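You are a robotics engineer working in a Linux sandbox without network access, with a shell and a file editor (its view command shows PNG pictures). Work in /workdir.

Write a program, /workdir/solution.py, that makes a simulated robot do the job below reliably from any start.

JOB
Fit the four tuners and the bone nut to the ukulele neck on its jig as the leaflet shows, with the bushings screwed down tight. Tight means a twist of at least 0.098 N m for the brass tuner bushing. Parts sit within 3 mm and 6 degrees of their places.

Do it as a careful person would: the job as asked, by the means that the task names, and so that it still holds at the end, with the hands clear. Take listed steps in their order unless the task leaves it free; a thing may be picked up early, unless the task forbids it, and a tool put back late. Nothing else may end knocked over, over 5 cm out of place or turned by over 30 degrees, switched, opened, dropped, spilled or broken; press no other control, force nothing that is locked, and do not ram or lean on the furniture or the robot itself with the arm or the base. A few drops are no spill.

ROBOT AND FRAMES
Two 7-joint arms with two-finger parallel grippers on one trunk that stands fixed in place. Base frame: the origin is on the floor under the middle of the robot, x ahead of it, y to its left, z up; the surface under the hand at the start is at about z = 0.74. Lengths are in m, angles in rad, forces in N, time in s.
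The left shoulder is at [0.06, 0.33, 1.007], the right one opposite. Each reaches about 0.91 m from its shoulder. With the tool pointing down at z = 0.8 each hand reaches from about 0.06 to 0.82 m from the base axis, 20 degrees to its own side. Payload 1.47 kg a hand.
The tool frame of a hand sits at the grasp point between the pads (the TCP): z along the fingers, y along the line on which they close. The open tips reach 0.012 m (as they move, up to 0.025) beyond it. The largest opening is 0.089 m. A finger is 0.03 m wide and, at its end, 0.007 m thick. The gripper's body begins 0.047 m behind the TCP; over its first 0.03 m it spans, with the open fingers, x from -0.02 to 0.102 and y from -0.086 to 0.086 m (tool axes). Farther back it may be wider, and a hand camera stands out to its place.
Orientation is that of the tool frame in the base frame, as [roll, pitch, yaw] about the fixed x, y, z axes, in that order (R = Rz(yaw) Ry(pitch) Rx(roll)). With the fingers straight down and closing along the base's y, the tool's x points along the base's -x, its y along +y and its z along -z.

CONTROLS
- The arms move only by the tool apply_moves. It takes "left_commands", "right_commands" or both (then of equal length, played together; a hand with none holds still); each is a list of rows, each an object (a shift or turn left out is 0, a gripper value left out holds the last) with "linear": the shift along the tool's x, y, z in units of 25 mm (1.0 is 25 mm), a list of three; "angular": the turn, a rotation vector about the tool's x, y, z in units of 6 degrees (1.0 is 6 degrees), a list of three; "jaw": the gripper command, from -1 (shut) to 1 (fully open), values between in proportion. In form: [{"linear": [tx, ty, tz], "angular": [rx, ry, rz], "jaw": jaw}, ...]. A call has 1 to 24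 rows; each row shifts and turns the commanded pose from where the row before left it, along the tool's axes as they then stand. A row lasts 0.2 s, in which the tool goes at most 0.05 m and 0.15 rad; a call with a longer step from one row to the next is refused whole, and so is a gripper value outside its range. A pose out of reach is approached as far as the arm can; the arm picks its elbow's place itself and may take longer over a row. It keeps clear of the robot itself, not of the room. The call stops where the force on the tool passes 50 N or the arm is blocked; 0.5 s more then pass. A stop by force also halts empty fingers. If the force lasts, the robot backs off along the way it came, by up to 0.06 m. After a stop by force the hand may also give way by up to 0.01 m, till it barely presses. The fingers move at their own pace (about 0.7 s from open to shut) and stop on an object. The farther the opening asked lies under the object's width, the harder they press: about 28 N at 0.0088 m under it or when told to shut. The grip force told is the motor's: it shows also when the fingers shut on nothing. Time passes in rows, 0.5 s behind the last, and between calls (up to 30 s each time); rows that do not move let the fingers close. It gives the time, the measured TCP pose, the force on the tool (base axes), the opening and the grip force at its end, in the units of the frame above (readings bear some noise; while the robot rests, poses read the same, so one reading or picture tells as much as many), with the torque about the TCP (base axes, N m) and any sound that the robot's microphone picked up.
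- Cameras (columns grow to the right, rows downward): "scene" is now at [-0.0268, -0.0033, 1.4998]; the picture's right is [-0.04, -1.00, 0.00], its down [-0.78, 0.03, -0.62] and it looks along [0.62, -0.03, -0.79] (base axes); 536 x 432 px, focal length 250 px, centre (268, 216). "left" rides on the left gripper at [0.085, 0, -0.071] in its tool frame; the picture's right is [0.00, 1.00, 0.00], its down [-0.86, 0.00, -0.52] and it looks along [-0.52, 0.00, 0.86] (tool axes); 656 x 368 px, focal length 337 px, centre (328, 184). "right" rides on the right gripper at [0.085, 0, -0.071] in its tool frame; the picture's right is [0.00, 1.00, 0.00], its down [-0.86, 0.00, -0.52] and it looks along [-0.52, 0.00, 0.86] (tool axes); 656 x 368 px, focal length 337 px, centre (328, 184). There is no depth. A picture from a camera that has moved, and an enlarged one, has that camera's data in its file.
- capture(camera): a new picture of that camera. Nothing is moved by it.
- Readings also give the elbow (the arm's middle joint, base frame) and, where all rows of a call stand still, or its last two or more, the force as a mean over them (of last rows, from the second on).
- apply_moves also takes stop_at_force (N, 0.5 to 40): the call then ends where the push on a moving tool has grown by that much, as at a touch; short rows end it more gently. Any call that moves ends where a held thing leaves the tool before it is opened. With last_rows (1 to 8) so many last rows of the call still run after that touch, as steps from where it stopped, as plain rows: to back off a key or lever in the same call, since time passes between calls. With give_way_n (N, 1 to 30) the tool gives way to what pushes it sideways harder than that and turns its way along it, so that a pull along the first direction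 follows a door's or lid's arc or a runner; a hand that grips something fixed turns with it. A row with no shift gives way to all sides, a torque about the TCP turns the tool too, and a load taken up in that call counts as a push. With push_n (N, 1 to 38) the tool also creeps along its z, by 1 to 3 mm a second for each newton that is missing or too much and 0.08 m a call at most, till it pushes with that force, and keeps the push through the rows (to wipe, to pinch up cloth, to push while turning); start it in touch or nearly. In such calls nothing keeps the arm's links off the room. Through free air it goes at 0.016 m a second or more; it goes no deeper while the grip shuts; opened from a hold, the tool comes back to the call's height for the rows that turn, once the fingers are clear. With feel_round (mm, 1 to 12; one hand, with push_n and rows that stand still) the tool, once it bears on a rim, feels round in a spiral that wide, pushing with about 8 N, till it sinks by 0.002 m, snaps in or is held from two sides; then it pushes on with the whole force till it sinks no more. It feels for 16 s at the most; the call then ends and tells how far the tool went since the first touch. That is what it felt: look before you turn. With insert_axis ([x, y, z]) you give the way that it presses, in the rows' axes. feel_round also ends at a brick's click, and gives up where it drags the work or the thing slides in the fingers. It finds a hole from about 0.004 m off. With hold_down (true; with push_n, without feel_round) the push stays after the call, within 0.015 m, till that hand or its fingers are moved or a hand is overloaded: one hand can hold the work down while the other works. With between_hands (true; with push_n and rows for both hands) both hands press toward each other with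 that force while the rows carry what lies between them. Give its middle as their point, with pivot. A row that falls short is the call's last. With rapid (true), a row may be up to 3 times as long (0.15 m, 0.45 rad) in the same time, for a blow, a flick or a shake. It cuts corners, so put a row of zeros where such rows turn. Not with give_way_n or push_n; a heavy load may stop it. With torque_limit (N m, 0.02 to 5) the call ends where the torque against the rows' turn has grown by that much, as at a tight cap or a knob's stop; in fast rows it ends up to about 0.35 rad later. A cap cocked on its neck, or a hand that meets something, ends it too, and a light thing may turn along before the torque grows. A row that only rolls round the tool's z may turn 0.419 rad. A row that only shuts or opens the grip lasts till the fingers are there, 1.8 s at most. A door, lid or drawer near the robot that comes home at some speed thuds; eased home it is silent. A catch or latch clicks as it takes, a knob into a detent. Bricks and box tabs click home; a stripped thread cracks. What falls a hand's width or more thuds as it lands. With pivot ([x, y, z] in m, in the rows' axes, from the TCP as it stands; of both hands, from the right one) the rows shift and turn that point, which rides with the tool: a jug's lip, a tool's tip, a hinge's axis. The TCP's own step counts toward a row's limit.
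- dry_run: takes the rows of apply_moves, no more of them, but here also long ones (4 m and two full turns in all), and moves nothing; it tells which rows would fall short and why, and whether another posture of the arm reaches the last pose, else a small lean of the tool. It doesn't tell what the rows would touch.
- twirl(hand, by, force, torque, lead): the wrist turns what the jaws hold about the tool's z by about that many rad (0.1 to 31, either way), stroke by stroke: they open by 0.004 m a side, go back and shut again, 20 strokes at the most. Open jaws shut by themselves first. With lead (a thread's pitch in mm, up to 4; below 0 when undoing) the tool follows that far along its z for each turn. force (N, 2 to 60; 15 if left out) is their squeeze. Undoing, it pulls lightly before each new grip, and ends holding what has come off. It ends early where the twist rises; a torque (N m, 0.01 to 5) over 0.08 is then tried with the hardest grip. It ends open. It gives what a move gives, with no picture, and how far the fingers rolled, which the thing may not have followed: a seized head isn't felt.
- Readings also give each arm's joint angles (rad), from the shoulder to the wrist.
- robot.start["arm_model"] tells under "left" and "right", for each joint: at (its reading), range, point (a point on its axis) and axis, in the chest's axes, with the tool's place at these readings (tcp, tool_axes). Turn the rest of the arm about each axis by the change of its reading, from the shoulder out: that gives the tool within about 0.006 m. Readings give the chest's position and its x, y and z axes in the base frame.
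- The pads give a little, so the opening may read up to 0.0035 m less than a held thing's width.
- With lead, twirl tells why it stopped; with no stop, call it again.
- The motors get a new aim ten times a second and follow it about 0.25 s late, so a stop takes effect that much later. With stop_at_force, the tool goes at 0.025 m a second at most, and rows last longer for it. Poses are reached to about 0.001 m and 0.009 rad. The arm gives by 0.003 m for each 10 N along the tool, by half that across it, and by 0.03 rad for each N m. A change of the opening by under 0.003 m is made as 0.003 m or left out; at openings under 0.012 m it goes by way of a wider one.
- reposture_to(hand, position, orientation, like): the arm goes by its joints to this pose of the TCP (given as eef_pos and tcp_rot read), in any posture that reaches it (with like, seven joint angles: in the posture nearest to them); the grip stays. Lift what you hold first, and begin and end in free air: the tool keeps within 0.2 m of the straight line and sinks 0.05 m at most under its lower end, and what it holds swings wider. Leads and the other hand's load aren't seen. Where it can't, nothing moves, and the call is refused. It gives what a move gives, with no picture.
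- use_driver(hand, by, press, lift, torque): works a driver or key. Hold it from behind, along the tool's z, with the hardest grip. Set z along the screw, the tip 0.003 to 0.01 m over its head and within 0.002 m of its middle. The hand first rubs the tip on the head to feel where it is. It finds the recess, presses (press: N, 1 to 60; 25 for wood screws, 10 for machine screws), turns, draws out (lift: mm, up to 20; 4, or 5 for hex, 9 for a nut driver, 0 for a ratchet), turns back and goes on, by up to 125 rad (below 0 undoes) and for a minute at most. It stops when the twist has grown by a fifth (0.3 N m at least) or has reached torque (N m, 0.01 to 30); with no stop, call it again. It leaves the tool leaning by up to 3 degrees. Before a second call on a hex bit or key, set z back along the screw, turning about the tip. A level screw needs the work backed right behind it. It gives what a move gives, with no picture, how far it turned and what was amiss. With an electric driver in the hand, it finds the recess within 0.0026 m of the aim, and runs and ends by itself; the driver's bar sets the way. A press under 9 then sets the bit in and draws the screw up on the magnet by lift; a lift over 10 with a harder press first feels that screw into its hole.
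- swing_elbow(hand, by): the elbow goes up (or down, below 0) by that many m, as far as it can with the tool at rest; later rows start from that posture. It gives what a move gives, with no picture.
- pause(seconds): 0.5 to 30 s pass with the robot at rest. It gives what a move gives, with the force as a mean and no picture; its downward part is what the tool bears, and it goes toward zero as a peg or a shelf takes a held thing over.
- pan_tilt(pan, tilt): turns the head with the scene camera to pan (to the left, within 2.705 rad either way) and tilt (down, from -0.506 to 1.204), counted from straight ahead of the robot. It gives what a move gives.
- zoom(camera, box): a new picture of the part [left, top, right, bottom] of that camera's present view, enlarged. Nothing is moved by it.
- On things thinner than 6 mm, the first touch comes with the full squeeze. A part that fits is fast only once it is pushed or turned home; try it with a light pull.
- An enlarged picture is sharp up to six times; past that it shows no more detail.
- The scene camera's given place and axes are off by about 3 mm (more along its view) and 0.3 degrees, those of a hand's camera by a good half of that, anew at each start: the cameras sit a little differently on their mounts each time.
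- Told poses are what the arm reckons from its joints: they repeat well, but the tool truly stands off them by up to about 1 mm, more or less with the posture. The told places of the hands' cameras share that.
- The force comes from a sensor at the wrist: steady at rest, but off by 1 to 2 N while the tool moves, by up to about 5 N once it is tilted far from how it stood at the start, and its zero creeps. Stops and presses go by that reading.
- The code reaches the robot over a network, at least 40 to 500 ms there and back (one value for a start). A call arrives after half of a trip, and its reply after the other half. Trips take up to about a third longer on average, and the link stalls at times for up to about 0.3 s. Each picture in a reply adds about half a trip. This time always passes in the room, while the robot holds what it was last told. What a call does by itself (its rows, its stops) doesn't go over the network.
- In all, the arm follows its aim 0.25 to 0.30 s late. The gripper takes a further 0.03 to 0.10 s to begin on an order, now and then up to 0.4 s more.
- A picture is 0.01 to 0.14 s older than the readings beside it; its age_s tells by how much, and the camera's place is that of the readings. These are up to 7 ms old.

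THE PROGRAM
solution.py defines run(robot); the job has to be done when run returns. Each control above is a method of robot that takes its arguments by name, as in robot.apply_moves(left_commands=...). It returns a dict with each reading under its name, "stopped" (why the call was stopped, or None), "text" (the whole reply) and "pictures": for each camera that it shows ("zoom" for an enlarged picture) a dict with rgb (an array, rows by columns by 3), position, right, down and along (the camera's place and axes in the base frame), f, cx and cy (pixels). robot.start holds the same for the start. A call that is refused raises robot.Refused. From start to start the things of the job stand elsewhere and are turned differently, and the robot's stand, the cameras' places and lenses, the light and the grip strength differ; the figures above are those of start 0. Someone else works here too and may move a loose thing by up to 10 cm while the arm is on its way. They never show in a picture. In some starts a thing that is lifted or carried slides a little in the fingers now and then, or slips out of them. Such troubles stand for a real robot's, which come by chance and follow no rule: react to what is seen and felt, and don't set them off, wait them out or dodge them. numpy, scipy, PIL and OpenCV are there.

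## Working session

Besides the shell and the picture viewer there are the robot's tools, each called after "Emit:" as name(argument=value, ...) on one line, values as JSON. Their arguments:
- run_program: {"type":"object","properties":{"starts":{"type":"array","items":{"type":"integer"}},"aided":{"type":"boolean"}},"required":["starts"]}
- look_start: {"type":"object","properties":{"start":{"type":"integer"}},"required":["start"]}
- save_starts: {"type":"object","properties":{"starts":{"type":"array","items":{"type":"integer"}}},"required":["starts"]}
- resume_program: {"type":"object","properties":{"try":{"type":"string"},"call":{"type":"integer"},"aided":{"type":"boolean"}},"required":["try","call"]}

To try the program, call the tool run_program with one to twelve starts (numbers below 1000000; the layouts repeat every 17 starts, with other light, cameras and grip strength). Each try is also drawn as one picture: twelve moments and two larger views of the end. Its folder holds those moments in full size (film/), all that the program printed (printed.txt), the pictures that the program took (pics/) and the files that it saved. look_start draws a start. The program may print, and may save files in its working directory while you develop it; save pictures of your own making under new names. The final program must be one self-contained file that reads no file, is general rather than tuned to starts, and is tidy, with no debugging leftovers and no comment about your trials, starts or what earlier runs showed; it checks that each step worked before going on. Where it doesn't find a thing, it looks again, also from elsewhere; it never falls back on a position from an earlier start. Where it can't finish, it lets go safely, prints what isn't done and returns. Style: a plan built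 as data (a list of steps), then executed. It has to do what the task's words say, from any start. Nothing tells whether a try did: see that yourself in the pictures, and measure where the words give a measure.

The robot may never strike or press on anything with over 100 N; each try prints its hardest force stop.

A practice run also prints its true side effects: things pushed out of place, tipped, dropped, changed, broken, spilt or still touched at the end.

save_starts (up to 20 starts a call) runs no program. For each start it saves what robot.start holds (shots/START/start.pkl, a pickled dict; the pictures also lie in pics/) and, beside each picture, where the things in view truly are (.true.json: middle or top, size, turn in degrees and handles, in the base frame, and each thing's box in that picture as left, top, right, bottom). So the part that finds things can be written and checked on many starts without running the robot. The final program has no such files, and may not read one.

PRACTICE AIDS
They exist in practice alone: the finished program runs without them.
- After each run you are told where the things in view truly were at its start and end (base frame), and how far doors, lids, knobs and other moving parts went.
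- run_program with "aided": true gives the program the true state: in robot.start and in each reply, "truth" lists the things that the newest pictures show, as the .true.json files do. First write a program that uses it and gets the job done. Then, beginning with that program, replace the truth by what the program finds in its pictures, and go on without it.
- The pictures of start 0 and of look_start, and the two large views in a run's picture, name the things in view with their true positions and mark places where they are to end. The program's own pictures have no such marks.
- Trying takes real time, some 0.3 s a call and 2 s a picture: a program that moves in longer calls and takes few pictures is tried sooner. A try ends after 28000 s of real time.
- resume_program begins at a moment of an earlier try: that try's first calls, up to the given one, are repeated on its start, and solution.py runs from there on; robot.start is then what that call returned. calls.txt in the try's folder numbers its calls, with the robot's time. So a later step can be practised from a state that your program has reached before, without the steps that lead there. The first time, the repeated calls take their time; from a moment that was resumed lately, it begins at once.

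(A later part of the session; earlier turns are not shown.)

```bash
cd /workdir; cat src/h_job.py
```

```text
# ---------------------------------------------------------------- the steps of the job

THREAD_START, BUSHING_SEAT = 13.0, HEAD_HEIGHT - 4
LEAD, TWIST = 0.8, 0.2
HEEL_WIDTH = 43.0
POST_TOP = Shape(POST, step=0.5, keep=lambda points: points[:, 2] > 26)
NUDGES = [(0, 0), (-0.9, 0), (0.9, 0), (0, 0.8), (0, -0.8), (-1.6, 0), (1.6, 0)]


def is_at(pose, seat, period=2 * PI):
    """Whether a thing stands well within the allowed 3 mm and 6 degrees of its seat."""
    error = inv(seat) @ pose
    return norm(error[:3, 3]) < 2.2 and max(tilt(error), abs(wrap(heading(error[:3, 0]), period))) < 5 * DEG


class Job(Bench):
    def __init__(self, robot):
        super().__init__(robot)
        self.checked = False

    @property
    def neck(self):
        return self.of_kind(NECK_KIND)[0]

    def tuner_seat(self, hole):
        return self.jig @ upright((*hole, 0), -np.sign(hole[0]) * PI / 2)

    def nut_seats(self):
        return [self.neck.pose @ upright((0, SLOT_Y, HEAD_HEIGHT), half) for half in (0, PI)]

    def tuner_in(self, hole):
        return next((t for t in self.of_kind(TUNER_KIND) if t.fixed and self.over(t, hole)
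                     or is_at(t.pose, self.tuner_seat(hole))), None)

    def bushing_on(self, hole):
        return next((t for t in self.of_kind(BUSHING_KIND) if t.fixed and self.over(t, hole)), None)

    def over(self, thing, hole):
        return norm(moved(inv(self.jig), thing.pose[:3, 3])[:2] - hole) < 8

    def loose(self, kind):
        seated = [self.tuner_in(hole) for hole in HOLES]
        return [thing for thing in self.of_kind(kind) if not thing.fixed and thing not in seated]

    def next_loose(self, kind):
        """The loose thing of a kind that is easiest to take: upright, and near the pocket plate."""
        if not self.loose(kind):
            self.surveyed = False
            raise Trouble(f'no loose {kind.name} was found')
        return min(self.loose(kind), key=lambda t: (t.snags, tilt(t.pose) > 0.1, norm(t.middle - self.jig[:3, 3])))

    def aim_at(self, arm, goal, hover, point, width):
        """Hold the load over its goal and look at both. Sees that it still sits right in the fingers,
        and gives the picture."""
        thing, held = arm.load[:2]
        self.travel(arm, raised(level_hold(goal, held), hover))
        view = arm.look(point, width)
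        match = fit([(view, thing.body[0])], arm.pose @ held, (2, 1, 0.1), (0.03, 0.03, 0.05), 2, arm.pose[:3, :3])
        slid = apart(match.pose, arm.pose @ held)[0] > 2.5
        leans = tilt(match.pose) > 2 * DEG + 0.8 / thing.kind.shape.radius
        if match.score < 0.7 * thing.kind.least_score or slid or leans:
            raise Trouble(f'the {thing.kind.name} sits askew in the fingers')
        arm.load = arm.load._replace(held=inv(arm.pose) @ match.pose)
        view.own.append((thing.body[0], match.pose))
        return view

    def height(self, arm, goal):
        """How far the load is over its goal."""
        arm.rest()
        return (arm.pose @ arm.load.held - goal)[2, 3]

    def lower(self, arm, goal, drop, force):
        """Lower the load from over its goal till it bears; gives how far it stays over the goal."""
        arm.settle(raised(level_hold(goal, arm.load.held), drop))
        for _ in range(2):
            if (height := self.height(arm, goal)) > 1.5:
                arm.shift(-(height + 3) * Z, 2, stop_at_force=force)
        return self.height(arm, goal)

    def rub(self, arm, goal, offsets):
        """Slide the load through level offsets under a light push; gives how far it stays over its goal."""
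        arm.play([frame(offset) @ arm.aim for offset in offsets], push_n=5)
        return self.height(arm, goal)

    def insert(self, arm, goal, drop, force, slack):
        """Lower the load to its goal; where it lands on a rim, try again a little to the side."""
        for nudge in NUDGES:
            if self.lower(arm, frame(arm.aim[:3, :2] @ nudge) @ goal, drop, force) < slack:
                return
            arm.shift(2 * Z)
        raise Trouble(f'the {arm.load.thing.kind.name} would not go in')

    def press(self, arm, point):
        """Press a thing home at a point on its top with the tips of the shut fingers; gives how much
        higher than that point it was felt."""
        arm.set_opening(0)
        arm.settle(tool(point + (8 + fingertip(0)) * Z, lean_and_yaw(arm.aim)[1]))
        arm.shift(-13 * Z, 1.5, stop_at_force=10)
        felt = arm.pose[2, 3] - fingertip(0) - point[2]
        arm.shift(35 * Z, 12)
        return felt

    def refit_jig(self, view, shape, pose, shift=2.0, turn=0.001):
        """Correct the jig's place by a picture of a shape that is fixed to it."""
        match = fit([(view, shape)], pose, (shift, shift, 0), (0, 0, turn), 3)
        if match.score < 0.25:
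            self.surveyed = False
            raise Trouble('the jig is not where it was')
        self.move_jig(match.pose @ inv(pose) @ self.jig)

    # -- clearing the jig

    def in_the_way(self):
        """Loose things on or beside the pocket plate, and small ones where the neck will lie."""
        def blocks(thing):
            x, y = moved(inv(self.jig), thing.points)[:, :2].T
            on_bed = (abs(x) < 42) & (y > -335) & (y < 0) & (thing.kind is not TUNER_KIND)
            return (on_bed | (abs(x) < 62) & (abs(y) < 60)).any()

        loose = [] if self.has_neck() else [thing for kind in [NECK_KIND, *PARTS] for thing in self.loose(kind)]
        return [thing for thing in loose if blocks(thing)]

    def is_clear(self):
        return not self.in_the_way()

    def clear_jig(self):
        for _ in self.in_the_way():
            thing = max(self.in_the_way(), key=lambda t: (t.kind is NECK_KIND, -t.snags, t.points[:, 2].max()))
            (self.rest_neck if thing.kind is NECK_KIND else self.carry_aside)(thing)

    # -- tuners

    def fit_tuner(self, hole):
        tuner = self.next_loose(TUNER_KIND)
        arm, goal = self.fetch(tuner, [self.tuner_seat(hole)])
        view = self.aim_at(arm, goal, 14, moved(self.jig, (*hole / 2, 12)), 130)
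        view.covers = self.bodies()[1:]
        self.refit_jig(view, PLATE, self.jig)
        self.insert(arm, self.tuner_seat(hole), 7, 5, 2)
        self.release(arm, 4)
        view = self.look(arm, tuner.middle, 80, tuner)
        match = fit_level([view], TUNER, self.tuner_seat(hole), 2)
        tuner.pose = match.pose
        if match.score < TUNER_KIND.least_score or not self.tuner_in(hole):
            self.doubt(tuner, 'was not seen to stand in its pocket')

    # -- neck

    def check_tuners(self):
        doubtful = [self.tuner_in(hole) for hole in HOLES]
        for views in self.glances(moved(self.jig, 15 * Z), 130, 3, *doubtful):
            doubtful = [t for t in doubtful if fit_level(views, TUNER, t.pose, 2).score < 0.8 * TUNER_KIND.least_score]
            if not doubtful:
                return
        self.lose(doubtful[0], 'is no longer in its pocket')

    def lay_neck(self):
        neck, seat = self.next_loose(NECK_KIND), raised(self.jig, NECK_SEAT)
        self.check_tuners()
        arm, _ = self.fetch(neck, [seat])
        self.aim_at(arm, seat, POST_HEIGHT - NECK_SEAT + 12, moved(seat, (0, -50, 50)), 200)
        self.insert(arm, seat, POST_HEIGHT - NECK_SEAT + 6, 6, 8)
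        for radius in (0.8, 1.5, 2.2, 3):
            if self.height(arm, seat) > 1.5:
                self.rub(arm, seat, [*ring(disc(radius, sides=12), 0), radius * X, 0 * X])
        self.release(arm, 5)
        self.press(arm, moved(seat, (0, -100, FRETBOARD_HEIGHT + 1)))
        for views in self.glances(moved(seat, (0, -15, HEAD_HEIGHT)), 140, 3, neck):
            match = fit([(v, NECK) for v in views], seat, (2, 2, 2), (0.03, 0.03, 0.03), 2)
            if match.score > NECK_KIND.least_score and is_at(match.pose, seat):
                neck.pose = fit_level(views, NECK, seat, 2).pose
                for thing in (neck, *map(self.tuner_in, HOLES)):
                    thing.fixed = True
                return
        self.doubt(neck, 'does not lie flat over the posts')

    def hold_neck(self, arm):
        """Grip the neck near its heel, square on the jig, so that screwing cannot turn it."""
        grip = tool((0, -255, NECK_SEAT + 7 + fingertip(HEEL_WIDTH)), PI / 2)
        if not arm.reaches(self.jig @ grip, self.jig @ raised(grip, 60)):
            return
        self.fly(arm, self.jig @ raised(grip, 60), WIDE_OPEN)
        view = arm.look(moved(self.jig, (0, -280, 10)), 100)
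        view.covers = self.bodies()[1:]
        self.refit_jig(view, JIG, self.jig, 0.1, 0.02)
        arm.settle(self.jig @ grip)
        arm.set_opening(0)
        if abs(arm.opening - HEEL_WIDTH) > 5:
            self.surveyed = False
            raise Trouble('the neck was not gripped as meant')
        self.neck.pose = frame(self.neck.pose[:3, 3], self.jig[:3, :3])

    # -- bushings

    def start_bushing(self, hole):
        bushing = self.next_loose(BUSHING_KIND)
        drop = POST_HEIGHT - NECK_SEAT - THREAD_START + 3
        goals = [self.neck.pose @ upright((*hole, THREAD_START), turn) for turn in np.arange(4) * PI / 6]
        arm, goal = self.fetch(bushing, goals)
        view = self.aim_at(arm, goal, drop + 12, goal[:3, 3] + 18 * Z, 70)
        tuner = self.tuner_in(hole)
        view.covers = self.bodies(tuner)
        post = fit([(view, POST_TOP)], frame((*goal[:2, 3], self.jig[2, 3])), (1.2, 1.2, 0), (0, 0, 0), 2.5)
        if post.score < 0.3:
            self.surveyed = False
            raise Trouble('the post is not where it was')
        goal[:2, 3] = tuner.pose[:2, 3] = post.pose[:2, 3]
        self.insert(arm, goal, drop, 4, 4)
        self.release(arm, 4)
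        bushing.fixed = True

    def is_tight(self, hole):
        return bool(self.bushing_on(hole)) and self.bushing_on(hole).tight

    def gauge(self, bushing):
        """Find how a bushing is turned and how high it stands on its post; gives that height over
        the neck's underside."""
        guesses = [upright((*bushing.pose[:2, 3], self.neck.pose[2, 3] + height), yaw * DEG)
                   for height in (BUSHING_SEAT, 10.5, THREAD_START) for yaw in (0, 20, 40)]
        for views in self.glances(bushing.middle, 50, 3, bushing):
            match = max((fit([(v, BUSHING) for v in views], guess, (1, 1, 2), (0, 0, 0.3), 2) for guess in guesses),
                        key=lambda m: m.score)
            if match.score > BUSHING_KIND.least_score:
                bushing.pose = match.pose
                return (match.pose - self.neck.pose)[2, 3]
        self.lose(bushing, 'is not on its post')

    def tighten(self, hole):
        bushing = self.bushing_on(hole)
        height = self.gauge(bushing)
        ground, hand = self.ground(), body_points(20)
        post = np.r_[bushing.pose[:2, 3], self.neck.pose[2, 3] + FLANGE_TOP + 1 + fingertip(12)]
        yaws = [yaw for yaw in heading(bushing.pose[:3, 0]) + np.arange(6) * PI / 3
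                if all(ground.room(moved(tool(post + 8 * Z, yaw + a), hand), 6) > 2 for a in np.linspace(-1.6, 1.6, 5))]
        at_head = max(self.arms, key=lambda arm: arm.sign * self.jig[1, 1])
        options = [(abs(angles[6]) + 10 * (arm is not at_head), arm, yaw) for arm, yaw in product(self.arms, yaws)
                   if (angles := arm.solve(tool(post + height * Z, yaw))) is not None]
        if not options:
            raise Trouble('no hand can turn the bushing')
        _, arm, yaw = min(options, key=lambda option: option[0])
        self.travel(arm, tool(post + 35 * Z, yaw), 20)
        try:
            if arm is at_head:
                self.hold_neck(self.other(arm))
            firm = self.screw(arm, post, height)
            arm.shift(40 * Z, 12)
        finally:
            self.other(arm).set_opening(WIDE_OPEN)
        bushing.tight = self.gauge(bushing) < BUSHING_SEAT + 1.5 and firm

    def screw(self, arm, post, height):
        """Twirl a bushing down, centring on it anew now and then; tells whether the twist rose twice."""
        stops = 0
        for _ in range(10):
            arm.settle(tool(post + height * Z, lean_and_yaw(arm.aim)[1]))
            turn = float(np.clip(2 * PI * (height - BUSHING_SEAT) / LEAD, 8, 13))
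            lead = LEAD if height > BUSHING_SEAT + 0.5 else 0.1
            reply = arm.call('twirl', hand=arm.side, by=turn, lead=lead, torque=TWIST)
            arm.aim = arm.pose
            height = max(BUSHING_SEAT, height - lead * turn / (2 * PI))
            stops += 'torque' in (reply['stopped'] or '')
            if stops == 2:
                return True
        return False

    # -- nut

    def has_nut(self):
        return any(nut.fixed for nut in self.of_kind(NUT_KIND))

    def fit_nut(self):
        """Lower the nut into its slot; where it lands on the low ridge, slide it off toward the fretboard."""
        nut = self.next_loose(NUT_KIND)
        arm, goal = self.fetch(nut, [raised(seat, 1.2) for seat in self.nut_seats()])
        view = self.aim_at(arm, goal, 15, goal[:3, 3] + 10 * Z, 90)
        view.covers = self.bodies(self.neck)[1:]
        self.refit_jig(view, NECK, self.neck.pose)
        goal = min(self.nut_seats(), key=lambda seat: apart(seat, goal)[1])
        to_ridge = self.neck.pose[:3, 1]
        for offset in (0.5, 1.5, 0, 2.5, 1):
            height = self.lower(arm, frame(offset * to_ridge) @ goal, 9, 4)
            for _ in range(5):
                if 3 < height < 6:
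                    height = self.rub(arm, goal, np.outer((0.3, 0.6, 0.9, 1.2, 1.2, 1.2), -to_ridge))
            if height <= 3:
                break
            arm.shift(9 * Z)
        else:
            raise Trouble('the nut would not go in')
        self.release(arm, 4)
        if self.press(arm, moved(goal, NUT_HEIGHT * Z)) < 2.5:
            self.make_flush()
            nut.fixed = self.sits(nut)
        if not nut.fixed:
            self.doubt(nut, 'does not stand in its slot')

    def make_flush(self):
        """Pinch the nut's ends together with the fretboard's sides, which are as far apart."""
        for side in (1, -1):
            pose = self.neck.pose @ tool((0, SLOT_Y - 8, HEAD_HEIGHT + 2 + fingertip(NUT_LENGTH)), side * PI / 2)
            for arm in self.reaching(pose):
                self.travel(arm, raised(pose, 15), NUT_LENGTH + 14)
                arm.settle(pose)
                for opening in (NUT_LENGTH - 4, NUT_LENGTH + 14):
                    arm.set_opening(opening)
                return arm.shift(35 * Z, 12)

    def sits(self, nut):
        """Whether the nut stands in its slot, measured against the neck in the same pictures."""
        for views in self.glances(moved(self.nut_seats()[0], NUT.middle), 80, 3, nut, self.neck):
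            self.neck.pose = fit_level(views, NECK, self.neck.pose, 2).pose
            hide(views, self.bodies(nut))
            seat = self.nut_seats()[0]
            match = fit([(v, NUT) for v in views], seat, (2, 1, 0.1), (0.03, 0.03, 0.05), 2, seat[:3, :3])
            if match.score > NUT_KIND.least_score and is_at(match.pose, seat):
                nut.pose = match.pose
                return True
        return False

    # -- the end

    def look_over(self):
        """See once more that each part is within the allowed 3 mm and 6 degrees of its place."""
        neck = self.neck.pose
        seats = {self.neck: neck, self.of_kind(NUT_KIND)[0]: self.nut_seats()[0]}
        for hole in HOLES:
            bushing = self.bushing_on(hole)
            seats[self.tuner_in(hole)] = self.tuner_seat(hole)
            seats[bushing] = frame(moved(neck, (*hole, BUSHING_SEAT)), bushing.pose[:3, :3])
        for views in self.glances(moved(neck, (0, -15, HEAD_HEIGHT)), 140, 3, *self.things):
            for thing, seat in list(seats.items()):
                hide(views, self.bodies(thing))
                match = fit([(v, thing.body[0]) for v in views], seat, (1.5, 1.5, 1.5), (0.01, 0.01, 0.06), 2)
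                if match.score > thing.kind.least_score / 2 and np.less(apart(match.pose, seat), (3, 6 * DEG)).all():
                    del seats[thing]
            if not seats:
                self.checked = True
                return
        raise Trouble('not seen in place: ' + ', '.join(thing.kind.name for thing in seats))

    def hands_clear(self):
        for arm in self.arms:
            self.park(arm)


Step = namedtuple('Step', 'name action is_done arguments', defaults=[()])
NUMBERED = list(enumerate(HOLES, 1))
PLAN = [
    Step('set up the hand cameras', Job.set_up, lambda job: job.calibrated),
    Step('have the hands empty', Job.empty_hands, Job.hands_are_empty),
    Step('find the jig and the parts', Job.survey, lambda job: job.surveyed),
    Step("clear the neck's place on the jig", Job.clear_jig, Job.is_clear),
    *[Step(f'stand tuner {n} in its pocket', Job.fit_tuner, Job.tuner_in, (hole,)) for n, hole in NUMBERED],
    Step('lay the neck over the posts', Job.lay_neck, Job.has_neck),
    *[step for n, hole in NUMBERED for step in (
        Step(f'put bushing {n} on its post', Job.start_bushing, Job.bushing_on, (hole,)),
        Step(f'screw bushing {n} tight', Job.tighten, Job.is_tight, (hole,)))],
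    Step('stand the nut in its slot', Job.fit_nut, Job.has_nut),
    Step('look the work over', Job.look_over, lambda job: job.checked),
]
TRIES = 8


def attempt(robot, name, action, *arguments):
    try:
        action(*arguments)
    except (Trouble, robot.Refused) as trouble:
        print(f'{name}: {trouble}')


def run(robot):
    job, tries = Job(robot), Counter()

    def open_steps():
        return (step for step in PLAN if job.jig is None and step.arguments or not step.is_done(job, *step.arguments))

    while (step := next(open_steps(), None)) and tries[step.name] < TRIES:
        tries[step.name] += 1
        attempt(robot, step.name, step.action, job, *step.arguments)
    attempt(robot, 'draw the hands back', job.hands_clear)
    undone = [step.name for step in open_steps()]
    print('Not done: ' + '; '.join(undone) if undone else 'Done: tuners, neck, bushings and nut are fitted.')
```

```bash
cd /workdir; cat src/e_kinds.py src/f_grasp.py
```

```text
# ---------------------------------------------------------------- kinds of things

# A way to lie: the thing's own direction that points up, how many turn-overs it is from upright,
# and how far off it may be let go and still settle so.
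Stance = namedtuple('Stance', 'up rank basin')

# A way to be gripped: the line on which the jaws close, the width, points midway between the faces
# of which the pads must cover a share, and how little it is liked.
Grip = namedtuple('Grip', 'axis width patch share cost')


def polar(slope, bearing=0):
    """The direction at so many degrees from z."""
    return rot(bearing * DEG * Z) @ rot(slope * DEG * Y) @ Z


def attitudes(*rows):
    """Groups of rotations for rows of (direction that points up, degrees till the looks repeat, step)."""
    return [np.array([rot(yaw * DEG * Z) @ rot(swing(unit(up + 1e-6 * X), Z)) for yaw in range(0, period, step)])
            for up, period, step in rows]


def patch(axis, across, heights):
    """Points on the upright plane through the origin that is square to an axis."""
    aside, height = grid(across, heights).T
    return np.outer(aside, np.cross(Z, axis)) + np.outer(height, Z)


def above(values, limit, width):
    return 0.5 + 0.5 * np.tanh((values - limit) / width)


def brassy(tones):
    """Brass is yellow, or white where it mirrors the lamp."""
    return 0.55 + 0.45 * np.maximum(above(tones[..., 1], 0.8, 0.2), above(tones[..., 0], 5.55, 0.04))


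def pale(tones):
    bright, yellow, red = np.moveaxis(tones, -1, 0)
    return 0.4 + 0.6 * above(bright, 4.35, 0.2) * above(-yellow, -0.65, 0.2) * above(red, -0.24, 0.1)


def reddish(tones):
    return 0.5 + 0.5 * above(tones[..., 2], 0.35, 0.15)


def blue(tones):
    return 0.4 + 0.6 * above(-tones[..., 1], 0.2, 0.15)


def any_tint(tones):
    return np.ones(tones.shape[:-1])


@dataclass(eq=False)
class Kind:
    name: str
    shape: Shape
    total: int
    attitudes: list
    tint: callable
    core: float
    least_score: float
    stances: list = ()
    fitting_grips: list = ()
    other_grips: list = ()


TUNER_KIND = Kind(
    'tuner', TUNER, 4,
    attitudes(*[(up, 360, 10) for up in (Z, X, -X, Y, polar(140, -90))]), any_tint, 1, 0.36,
    [Stance(Z, 0, 28 * DEG), Stance(X, 1, 15 * DEG), Stance(-X, 1, 15 * DEG), Stance(Y, 1, 15 * DEG)],
    [Grip(X, 20, patch(X, range(-7, 8, 2), range(3, 13, 2)), 0.35, 0)],
    [Grip(polar(90, a), 5.8, patch(X, [0], range(22, 39, 2)), 0.5, 1) for a in range(0, 180, 15)])

BUSHING_KIND = Kind(
    'bushing', BUSHING, 4,
    attitudes((Z, 60, 15), (-Z, 60, 15), (polar(96), 360, 20), (polar(104, 90), 360, 20),
              (polar(52), 360, 20), (polar(140), 360, 30)), brassy, 0.75, 0.45,
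    [Stance(Z, 0, 28 * DEG), Stance(-Z, 3, 20 * DEG)]
    + [Stance(polar(slope, a), rank, basin * DEG)
       for slope, rank, basin in [(56, 1, 6), (98, 2, 22)] for a in range(0, 360, 10)],
    [Grip(polar(90, a), 12, patch(polar(90, a), range(-3, 4, 2), np.arange(6.5, 11.5)), 0.4, 0)
     for a in (30, 90, 150)],
    [Grip(polar(90, a), 15, patch(polar(90, a), (-1, 0, 1), (3.6, 4.6, 5.6)), 0.85, 1) for a in range(0, 180, 10)]
    + [Grip(polar(90, a), 13, patch(polar(90, a), (-1, 1), np.arange(7.5, 11.5)), 0.5, 5) for a in range(0, 180, 10)]
    + [Grip(Z, 11.5, ring(disc(3.5, sides=12), 5.75), 0.5, 1)])

NUT_KIND = Kind(
    'nut', NUT, 1,
    attitudes((Z, 180, 10), (Y, 180, 10), (X, 180, 20),
              *[(up, 360, 10) for a in (16, 30, 43, 56) for up in (polar(a), polar(90, 90 - a))]), pale, 0.45, 0.42,
    [Stance(Z, 0, 22 * DEG), Stance(-Z, 0, 22 * DEG), Stance(Y, 1, 30 * DEG), Stance(-Y, 1, 30 * DEG)],
    [Grip(Y, 6, patch(Y, range(-15, 16, 2), range(7, 11)), 0.3, 0)],
    [Grip(X, NUT_LENGTH, patch(X, (-2, 0, 2), range(2, 10)), 0.3, 1)]
    + [Grip(axis, width, NUT.middle + grid(range(-6, 7, 2), (-2, 0, 2)) @ [X, side] + x * X, 0.4, 1 + abs(x) / 3)
       for axis, width, side in [(Y, 6, Z), (Z, 10.8, Y)] for x in (-10, 0, 10)])

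NECK_KIND = Kind(
    'neck', HEADSTOCK, 1,
    attitudes(*[(polar(roll), 360, 5) for roll in (0, -15, 15, -30, 30, -45, 45)]), reddish, 0.6, 0.45,
    [Stance(Z, 0, 0)],
    [Grip(X, 34.4 - y / 25, patch(X, range(-12, 13, 4), range(4, 19, 2)) + y * Y, 0.6, (-100 - y) / 20)
     for y in (-100, -120, -140)])

PLATE_KIND = Kind('pocket plate', PLATE, 1, attitudes((Z, 180, 5)), blue, 0.9, 0.35)


@dataclass(eq=False)
class Thing:
    kind: Kind
    pose: np.ndarray
    fixed: bool = False
    tight: bool = False
    snags: int = 0

    @property
    def middle(self):
        return moved(self.pose, self.kind.shape.middle)

    @property
    def points(self):
        return moved(self.pose, self.kind.shape.points)

    @property
    def body(self):
        return NECK if self.kind is NECK_KIND else self.kind.shape, self.pose

    def overlaps(self, other):
        shape, pose = self.body
        core = other.points[::5] + 0.15 * (other.middle - other.points[::5])
        return np.mean(shape.distance(moved(inv(pose), core)) < 0) > 0.1


# ---------------------------------------------------------------- heights on the table

CLUTTER_HEIGHT = 25.0


def round_brush(width):
    return cv2.getStructuringElement(cv2.MORPH_ELLIPSE, (width, width))


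MAP_CORNER, MAP_SIZE = np.array([100, -650]), np.array([950, 1350])


def map_cells(points):
    cells = (points[..., :2] - MAP_CORNER + 0.5).astype(int).clip(0, MAP_SIZE - 1)
    return cells[..., 0], cells[..., 1]


@lru_cache(40)
def relief(shape, numbers):
    """A window of the map, and how high a shape with that pose stands in it."""
    pose = np.reshape(numbers, (4, 4))
    window = tuple(slice(max(c.min() - 6, 0), min(c.max() + 6, size))
                   for c, size in zip(map_cells(moved(pose, shape.points)), MAP_SIZE))
    x, y = np.float32(np.mgrid[window] + MAP_CORNER[:, None, None])
    heights = np.zeros_like(x)
    for planes in shape.bodies:
        top, bottom = np.full_like(x, np.inf), np.zeros_like(x)
        for a, b, c, d in (planes @ inv(pose)).tolist():
            level = -(a * x + b * y + d) / (c if abs(c) > 1e-4 else 1e-4)
            top, bottom = (top, np.maximum(bottom, level)) if c < -1e-4 else (np.minimum(top, level), bottom)
        heights = np.maximum(heights, np.where(top > bottom, top, 0))
    return window, heights


class Ground:
    """How high things stand over each square millimetre of the table. The floors leave out the
    neck, which has a gap under it."""

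    def __init__(self, bodies=(), heights=None):
        self.heights = np.full(MAP_SIZE, TABLE, np.float32) if heights is None else heights.copy()
        self.floors, self._widened = self.heights, {}
        for shape, pose in sorted(bodies, key=lambda body: body[0] is NECK):
            if shape is NECK:
                self.floors = self.heights.copy()
            window, heights = relief(shape, tuple(pose.flat))
            self.heights[window] = np.maximum(self.heights[window], heights)

    def under(self, points, margin=0):
        """The greatest height within a margin of each point."""
        if margin not in self._widened:
            self._widened[margin] = cv2.dilate(self.heights, round_brush(2 * margin + 1))
        return self._widened[margin][map_cells(points)]

    def room(self, points, margin):
        """How high the lowest of each set of points is over the ground."""
        return (points[..., 2] - self.under(points, margin)).min(-1)

    def buried(self, points, depth=3):
        """The share of some points that would lie inside something."""
        over_floor = points[..., 2] - self.floors[map_cells(points)]
        in_gap = (over_floor > -depth) & (over_floor < NECK_SEAT)
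        return np.mean((points[..., 2] < self.under(points) - depth) & ~in_gap, axis=-1)

    def levels(self, points, margin=0):
        """The levels under some points on which a thing could rest."""
        levels, counts = np.unique(self.under(points, margin).round(1), return_counts=True)
        return levels[counts > 3]


def clutter(views, middle):
    """Heights for what is neither bare table nor known, round the jig's middle: low, but rising
    steeply behind the jig where it is wide or unseen. Narrow strips are tape."""
    size = MAP_SIZE // 2
    spots = ring(grid(*map(np.arange, size)) * 2 + 0.5 + MAP_CORNER, TABLE)
    local = spots - middle
    in_front = (abs(local[:, 0] + 180) < 50) & (abs(local[:, 1]) < 190)
    bare, seen, shown = np.zeros((3, len(spots)), bool)
    for camera in ('left', 'right', 'scene'):
        samples, settled = [], seen & (camera == 'scene')
        for view in [v for v in views if v.camera == camera]:
            index = np.flatnonzero(view.shows(spots))
            shown[index] = True
            index = index[~view.covered(spots[index])]
            pixels = view.pixels(spots[index]).round().astype(int)
            blur = np.clip(0.7 * view.focal / abs(view.depth(middle)), 0.3, 1.5)
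            samples.append((index, view.tones(blur)[pixels[:, 1], pixels[:, 0], 1:]))
        if samples:
            index, tints = (np.concatenate(column) for column in zip(*samples))
            like_table = norm(tints - np.median(tints[in_front[index]], axis=0), axis=1) < 0.24
            seen[index] = bare[index[like_table & ~settled[index]]] = True
    foreign = np.uint8((seen & ~bare) | ~shown).reshape(size)
    _, gaps, measures, _ = cv2.connectedComponentsWithStats(1 - foreign, connectivity=4)
    foreign[measures[gaps, cv2.CC_STAT_AREA] < 40] = 1
    low = cv2.morphologyEx(foreign, cv2.MORPH_OPEN, round_brush(9))
    whole = cv2.morphologyEx(foreign, cv2.MORPH_CLOSE, round_brush(7))
    wide = cv2.morphologyEx(whole, cv2.MORPH_OPEN, round_brush(31)) * (local[:, 0] > 125).reshape(size)
    heights = TABLE + CLUTTER_HEIGHT * low + np.minimum(4 * cv2.distanceTransform(wide, cv2.DIST_L2, 5), 250)
    return np.kron(heights, np.ones((2, 2))).astype(np.float32)


def judge(views, kind, match, ground):
    """A match, marked down where a side is missing or little shows, where its colour is wrong, and
    where it would float, be buried or perch on the neck."""
    shape = kind.shape
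    core = moved(match.pose, shape.middle + kind.core * (shape.points[::5] - shape.middle))
    tones = [view.sample(view.pixels(core[shown])[None])[0] for view in views
             if (shown := view.shows(core) & ~view.covered(core)).any()]
    if not tones:
        return match._replace(score=0.0)
    points = moved(match.pose, shape.points)
    resting = np.interp(ground.buried(points), (0.1, 0.4), (1, 0.3))
    resting *= np.interp(ground.room(points, 3), (2.5, 6), (1, 0.5))
    resting *= 0.75 if points[:, 2].min() > TABLE + 38 else 1
    enough = min(1, match.count / (0.2 * len(points)))
    colour = kind.tint(np.vstack(tones)).mean()
    return match._replace(score=float((match.score + match.worst) / 2 * enough * resting * colour))


def detect(views, kind, ground, middle, span, tries):
    """Things of a kind that the pictures show near a place, as matches, the best first."""
    shape = kind.shape

    def likely(spots, tones):
        return kind.tint(tones) * np.interp(ground.under(spots, 12) - TABLE, (35, 45, 65, 70), (1, 0.75, 0.75, 0))

    def guesses(view, attitude, spot):
        rise = -((shape.points - shape.middle) @ attitude[2]).min()
        steps = np.linspace(-1, 1, 7) * (12 + 0.3 * shape.radius)
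        for level in ground.levels(spot[:2] + grid(steps, steps)):
            centre = view.spots(view.pixels(spot[None]), level + rise)[0]
            pose = frame(centre - attitude @ shape.middle, attitude)
            points = moved(pose, shape.points)
            if ground.buried(points) < 0.3 and ground.room(points, 3) < 3:
                yield centre, pose

    hits = [(score, view, attitude, spot) for view in views for score, attitude, spot
            in search(view, shape, kind.attitudes, TABLE + 20, middle, span, 6, likely)]
    matches, tried = [], []
    for _, *hit in sorted(hits, key=lambda hit: -hit[0]):
        for centre, pose in guesses(*hit):
            best = max([m.score for m in matches if shape.distance(moved(inv(m.pose), [centre]))[0] < 2], default=0)
            near = [other for other in tried if norm(moved(other, shape.middle) - centre) < 6]
            again = len(near) > tries ** 0.5 + 3 or any(np.less(apart(pose, other), (2.5, 0.3)).all() for other in near)
            if best < 1.15 * kind.least_score and not again:
                showing = [v for v in views if v.shows(centre, -20)]
                match = fit([(v, shape) for v in showing], pose, (3, 3, 1), (0.1, 0.1, 0.3))
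                matches.append(judge(showing, kind, match, ground))
                tried.append(pose)
        if len(tried) >= tries:
            break
    return sorted(matches, key=lambda m: -m.score)


def register(views, jig, covers):
    """Fit the jig, then move each camera a little so that all pictures agree on where it is."""
    hide(views, covers)
    match = fit_level(views, JIG, jig)
    for eye in {tuple(view.eye) for view in views}:
        group = [view for view in views if tuple(view.eye) == eye]
        seen = fit([(view, JIG) for view in group], match.pose, (1, 1, 0.5), (0.002,) * 3, reach=2)
        for view in group:
            view.pose = match.pose @ inv(seen.pose) @ view.pose if seen.score > 0.45 else view.pose
    return match


def at_rest(views, kind, pose, ground):
    """Fit a thing anew as it must lie: on a level, and quite upright if it is nearly so."""
    middle = kind.shape.middle
    if kind is NUT_KIND and tilt(pose) > PI / 2:
        pose = pose @ turned(PI * X, middle)
    if tilt(pose) < (3 if kind is NECK_KIND else 10) * DEG:
        pose = turned(swing(pose[:3, 2], Z), moved(pose, middle)) @ pose
    points = moved(pose, kind.shape.points)
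    gap = min(ground.levels(points, 2) - points[:, 2].min(), key=abs, default=0)
    if abs(gap) < 2.3 + kind.shape.radius / 50:
        pose = raised(pose, gap)
    return fit([(v, kind.shape) for v in views], pose, (2, 2, 0), (0, 0, 0.1), 1.5, pivot=middle).pose


# ---------------------------------------------------------------- choosing a grasp

def rim(width, length, radius):
    """Points (x, 0, z) round the edge of a finger's plate whose tip is at z = 0."""
    corners = oblong(width, 2 * length, radius, (0, -length))
    points = np.vstack([np.linspace(a, b, int(norm(b - a) / 3) + 1, endpoint=False)
                        for a, b in zip(corners, np.roll(corners, -1, 0))])
    return np.insert(points[points[:, 1] > -length], 1, 0, axis=1)


@cache
def finger_points(width, opening):
    """Points on the space that the fingers take from an opening to a width, in the tool frame."""
    tip, plate = max(fingertip(width), fingertip(opening)), opening / 2 + 6.9
    layers = [rim(31.4, 36, 3.7) + (0, y, tip) for y in np.linspace(width / 2, plate, int((plate - width / 2) / 4) + 2)]
    finger = np.vstack([*layers, rim(19, 28, 6.8) + (0, opening / 2 + 12.3, tip - 8)])
    return np.vstack([finger, finger * (1, -1, 1)])


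@cache
def body_points(opening):
    """Points on the rest of the hand: the fingers' roots, their links, the camera and the wrist."""
    tip, half, points = fingertip(opening), opening / 2, []
    for low, high in [((-16, -half - 26, tip - 52), (16, half + 26, tip - 36)),
                      ((-20, -half - 42, -100), (20, half + 42, tip - 50)),
                      ((0, -45, -100), (102, 45, -47)), ((-50, -50, -250), (50, 50, -95))]:
        box = grid(*[np.linspace(a, b, int((b - a) / 12) + 2) for a, b in zip(low, high)])
        points.append(box[((box == low) | (box == high)).any(1)])
    return np.vstack(points)


def hand_points(opening):
    opening = round(opening)
    return np.vstack([finger_points(opening, opening), body_points(opening)])


def off_pad(points):
    """How far points are outside the outline of a pad whose finger's tip is at z = 0."""
    beyond = np.stack([abs(points[..., 0]) - 11.45, points[..., 2] + 4.4], -1)
    return norm(beyond.clip(0), axis=-1) + beyond.max(-1).clip(None, 0) - 3.3


def crowding(ground, points):
    """A cost for how near sets of finger points come to the ground; endless where they would touch."""
    room = ground.room(points, 1)
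    cost = (2.5 - room).clip(0) + 3 * (ground.room(points, 3) < 0) + (ground.room(points, 5) < 0)
    return np.where(room < 0.9, np.inf, cost)


def rough_grips(thing):
    """Grips across a thing wherever its two outermost spots lie opposite each other."""
    grips, points = [], thing.kind.shape.points
    for bearing in range(0, 180, 10):
        axis = polar(90, bearing) @ thing.pose[:3, :3]
        along = points @ axis
        ends = [points[along > along.max() - 1], points[along < along.min() + 1]]
        if unit(ends[0].mean(0) - ends[1].mean(0)) @ axis > np.cos(25 * DEG):
            spots = np.vstack([(end.mean(0), end[(end @ thing.pose[2, :3]).argmax()]) for end in ends])
            spots += np.outer((along.max() + along.min()) / 2 - spots @ axis, axis)
            grips.append(Grip(axis, round(np.ptp(along)), spots, 0.7, 12))
    return grips


# Where the middle of the fingertips may lie from the middle of a grip, in the tool's axes.
TIP_PLACES = grid(np.arange(-16, 17, 1.6), [0], np.arange(-2, 13, 0.75))

# The pose is the tool's; sequel is what was chosen for afterwards.
Grasp = namedtuple('Grasp', 'cost pose grip opening sequel')


def grasps(thing, ground, grips, pitches, afterwards, up=Z):
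    """Ways to take a thing, the best first; pitches count from the direction up. afterwards(axes, places,
    fingers) gives a further cost and a sequel for the tool at each of the places."""
    found = []
    for grip, sign in product(grips, (1, -1)):
        across = sign * thing.pose[:3, :3] @ grip.axis
        down, spots = unit(across @ up * across - up), moved(thing.pose, grip.patch)
        centre = spots.mean(0)
        for pitch in pitches if abs(across[2]) < 0.6 else ():
            axes = rot(pitch * DEG * across) @ np.c_[np.cross(across, down), across, down]
            inside = -off_pad((spots - centre) @ axes - TIP_PLACES[:, None])
            covering = (inside / 1.5).clip(0, 1).mean(1) >= grip.share
            tips, depth = TIP_PLACES[covering], inside[covering].clip(0, 5).mean(1)
            local = (thing.points[::3] - centre) @ axes
            proud = local[abs(local[:, 1]) > grip.width / 2 + 0.6]
            free = off_pad(proud - tips[:, None]).min(1, initial=9) > 1.8
            places = centre + (tips - fingertip(grip.width) * Z) @ axes.T
            base = grip.cost + 2 * (5 - depth) + abs(tips[:, 0]) / 6 + abs(pitch) / 20 + 10 * abs(across[2])
            for gap, penalty in ((4, 0), (2.5, 4)):
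                opening = max(round(grip.width + 2 * gap), 12)
                hand = finger_points(grip.width, opening)
                free_here = np.flatnonzero(free)
                free_here = free_here[ground.room(places[free_here, None] + hand[::7] @ axes.T, 1) > 0.9]
                if len(free_here):
                    extra, sequels = afterwards(axes, places[free_here], hand)
                    costs = (base[free_here] + penalty + extra
                             + crowding(ground, places[free_here, None] + hand @ axes.T))
                    best = costs.argmin()
                    pose = frame(places[free_here[best]], axes)
                    way_in = np.vstack([hand[::3] - back * Z for back in (6, 12, 20)])
                    if (costs[best] < np.inf and ground.room(moved(pose, body_points(opening)), 6) > 4
                            and ground.room(moved(pose, way_in), 1) > 0.9):
                        found.append(Grasp(costs[best], pose, grip, opening, sequels[best]))
    return sorted(found, key=lambda grasp: grasp.cost)


def fitting_grasps(thing, ground, goal):
    """Upright grasps with which a thing can be brought to its place: near the middle of the pads,
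    or for the neck with the camera over the headstock."""
    carry = goal @ inv(thing.pose)

    def fits_there(axes, places, hand):
        costs = crowding(ground, moved(carry, places[:, None] + hand @ axes.T))
        to_origin = (thing.pose[:3, 3] - places) @ axes[:, 0]
        suits = to_origin > 0 if thing.kind is NECK_KIND else abs(to_origin) < 8.5
        return np.where(suits, costs, np.inf), [None] * len(places)

    return grasps(thing, ground, thing.kind.fitting_grips, [0], fits_there, thing.pose[:3, 2])


def turning_grasps(thing, ground):
    """Grasps from which a thing can be set down on bare table, as near upright as may be.
    The sequel is the tool's pitch and its height over the table there."""
    pitches = np.arange(-20, 71, 5) * DEG
    ups = np.array([tool((0, 0, 0), 0, pitch)[2, :3] for pitch in pitches])
    stance_ups, ranks, basins = map(np.array, zip(*thing.kind.stances))

    def set_down(axes, places, hand):
        up = ups @ axes.T
        off = np.arccos((up @ thing.pose[:3, :3] @ stance_ups.T).clip(-1, 1)) / basins
        costs = np.where(off < 1, 30 * ranks + 5 * off ** 2, 120 + 5 * off[:, :1]).min(1) + abs(pitches) / (25 * DEG)
        standing = places @ up.T - (thing.points @ up.T).min(0)
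        least = np.maximum(1.2 - (hand @ ups.T).min(0), 6 - (body_points(20) @ ups.T).min(0))
        drops = (least - standing).clip(0)
        costs = np.where(drops < 4, costs + 2.5 * drops, np.inf)
        best = np.arange(len(places)), costs.argmin(1)
        return costs[best], np.c_[pitches[best[1]], (standing + drops)[best]]

    grips = [*thing.kind.fitting_grips, *thing.kind.other_grips, *rough_grips(thing)]
    return grasps(thing, ground, grips, (-20, -15, -10, -5, 0, 5, 10, 15, 20, 35, 50), set_down)


def drags(thing, ground):
    """Ways to draw a thing toward open ground with the tips of the shut fingers on top of it, the
    best first, as the tool's pose at the touch and the shift."""
    points, alone = thing.points, Ground([thing.body])
    foot, shut = points[:, 2].min(), finger_points(0, 0)
    sole = ring(grid(range(-12, 13, 2), (-6.5, -4.5, -2.5, 2.5, 4.5, 6.5)), fingertip(0))
    ways = [way for way in ring(np.vstack([disc(length, sides=12) for length in (12, 20, 30)]), 0)
            if all(ground.buried(points + share * way, 1) <= ground.buried(points, 1) for share in (0.3, 0.6, 1))
            and ground.room(np.array([thing.middle + way]), 0) < thing.middle[2] - foot + 2]
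    gains = [sum(np.mean(ground.under(points + way, margin) < foot + 2) for margin in (3, 8, 14)) for way in ways]
    ways = [ways[index] for index in np.argsort(gains)[::-1][:6]]
    found = []
    for yaw in np.arange(16) * PI / 8:
        axes = tool((0, 0, 0), yaw)
        places = ring(thing.middle[:2] + grid(*[range(-30, 31, 2)] * 2), 0)
        tops = alone.under(places[:, None] + moved(axes, sole))
        places[:, 2] = tops.max(1) + fingertip(0)
        touching = (tops > tops.max(1, keepdims=True) - 0.7).sum(1) * (tops.max(1) > thing.middle[2] + 1.5)
        places, touching = places[touching > 1], touching[touching > 1]
        for rank, way in enumerate(ways):
            sweep = np.vstack([moved(axes, shut[::3]) + share * way for share in (0, 0.5, 1)])
            merits = np.where(ground.room(places[:, None] + sweep, 2) > 2, np.minimum(touching, 12), 0)
            if merits.any():
                best = np.argmax(merits - norm((places - thing.middle)[:, :2], axis=1) / 100)
                found.append((rank - merits[best], frame(places[best]) @ axes, way))
    return [drag for _, *drag in sorted(found, key=lambda drag: drag[0])]
```

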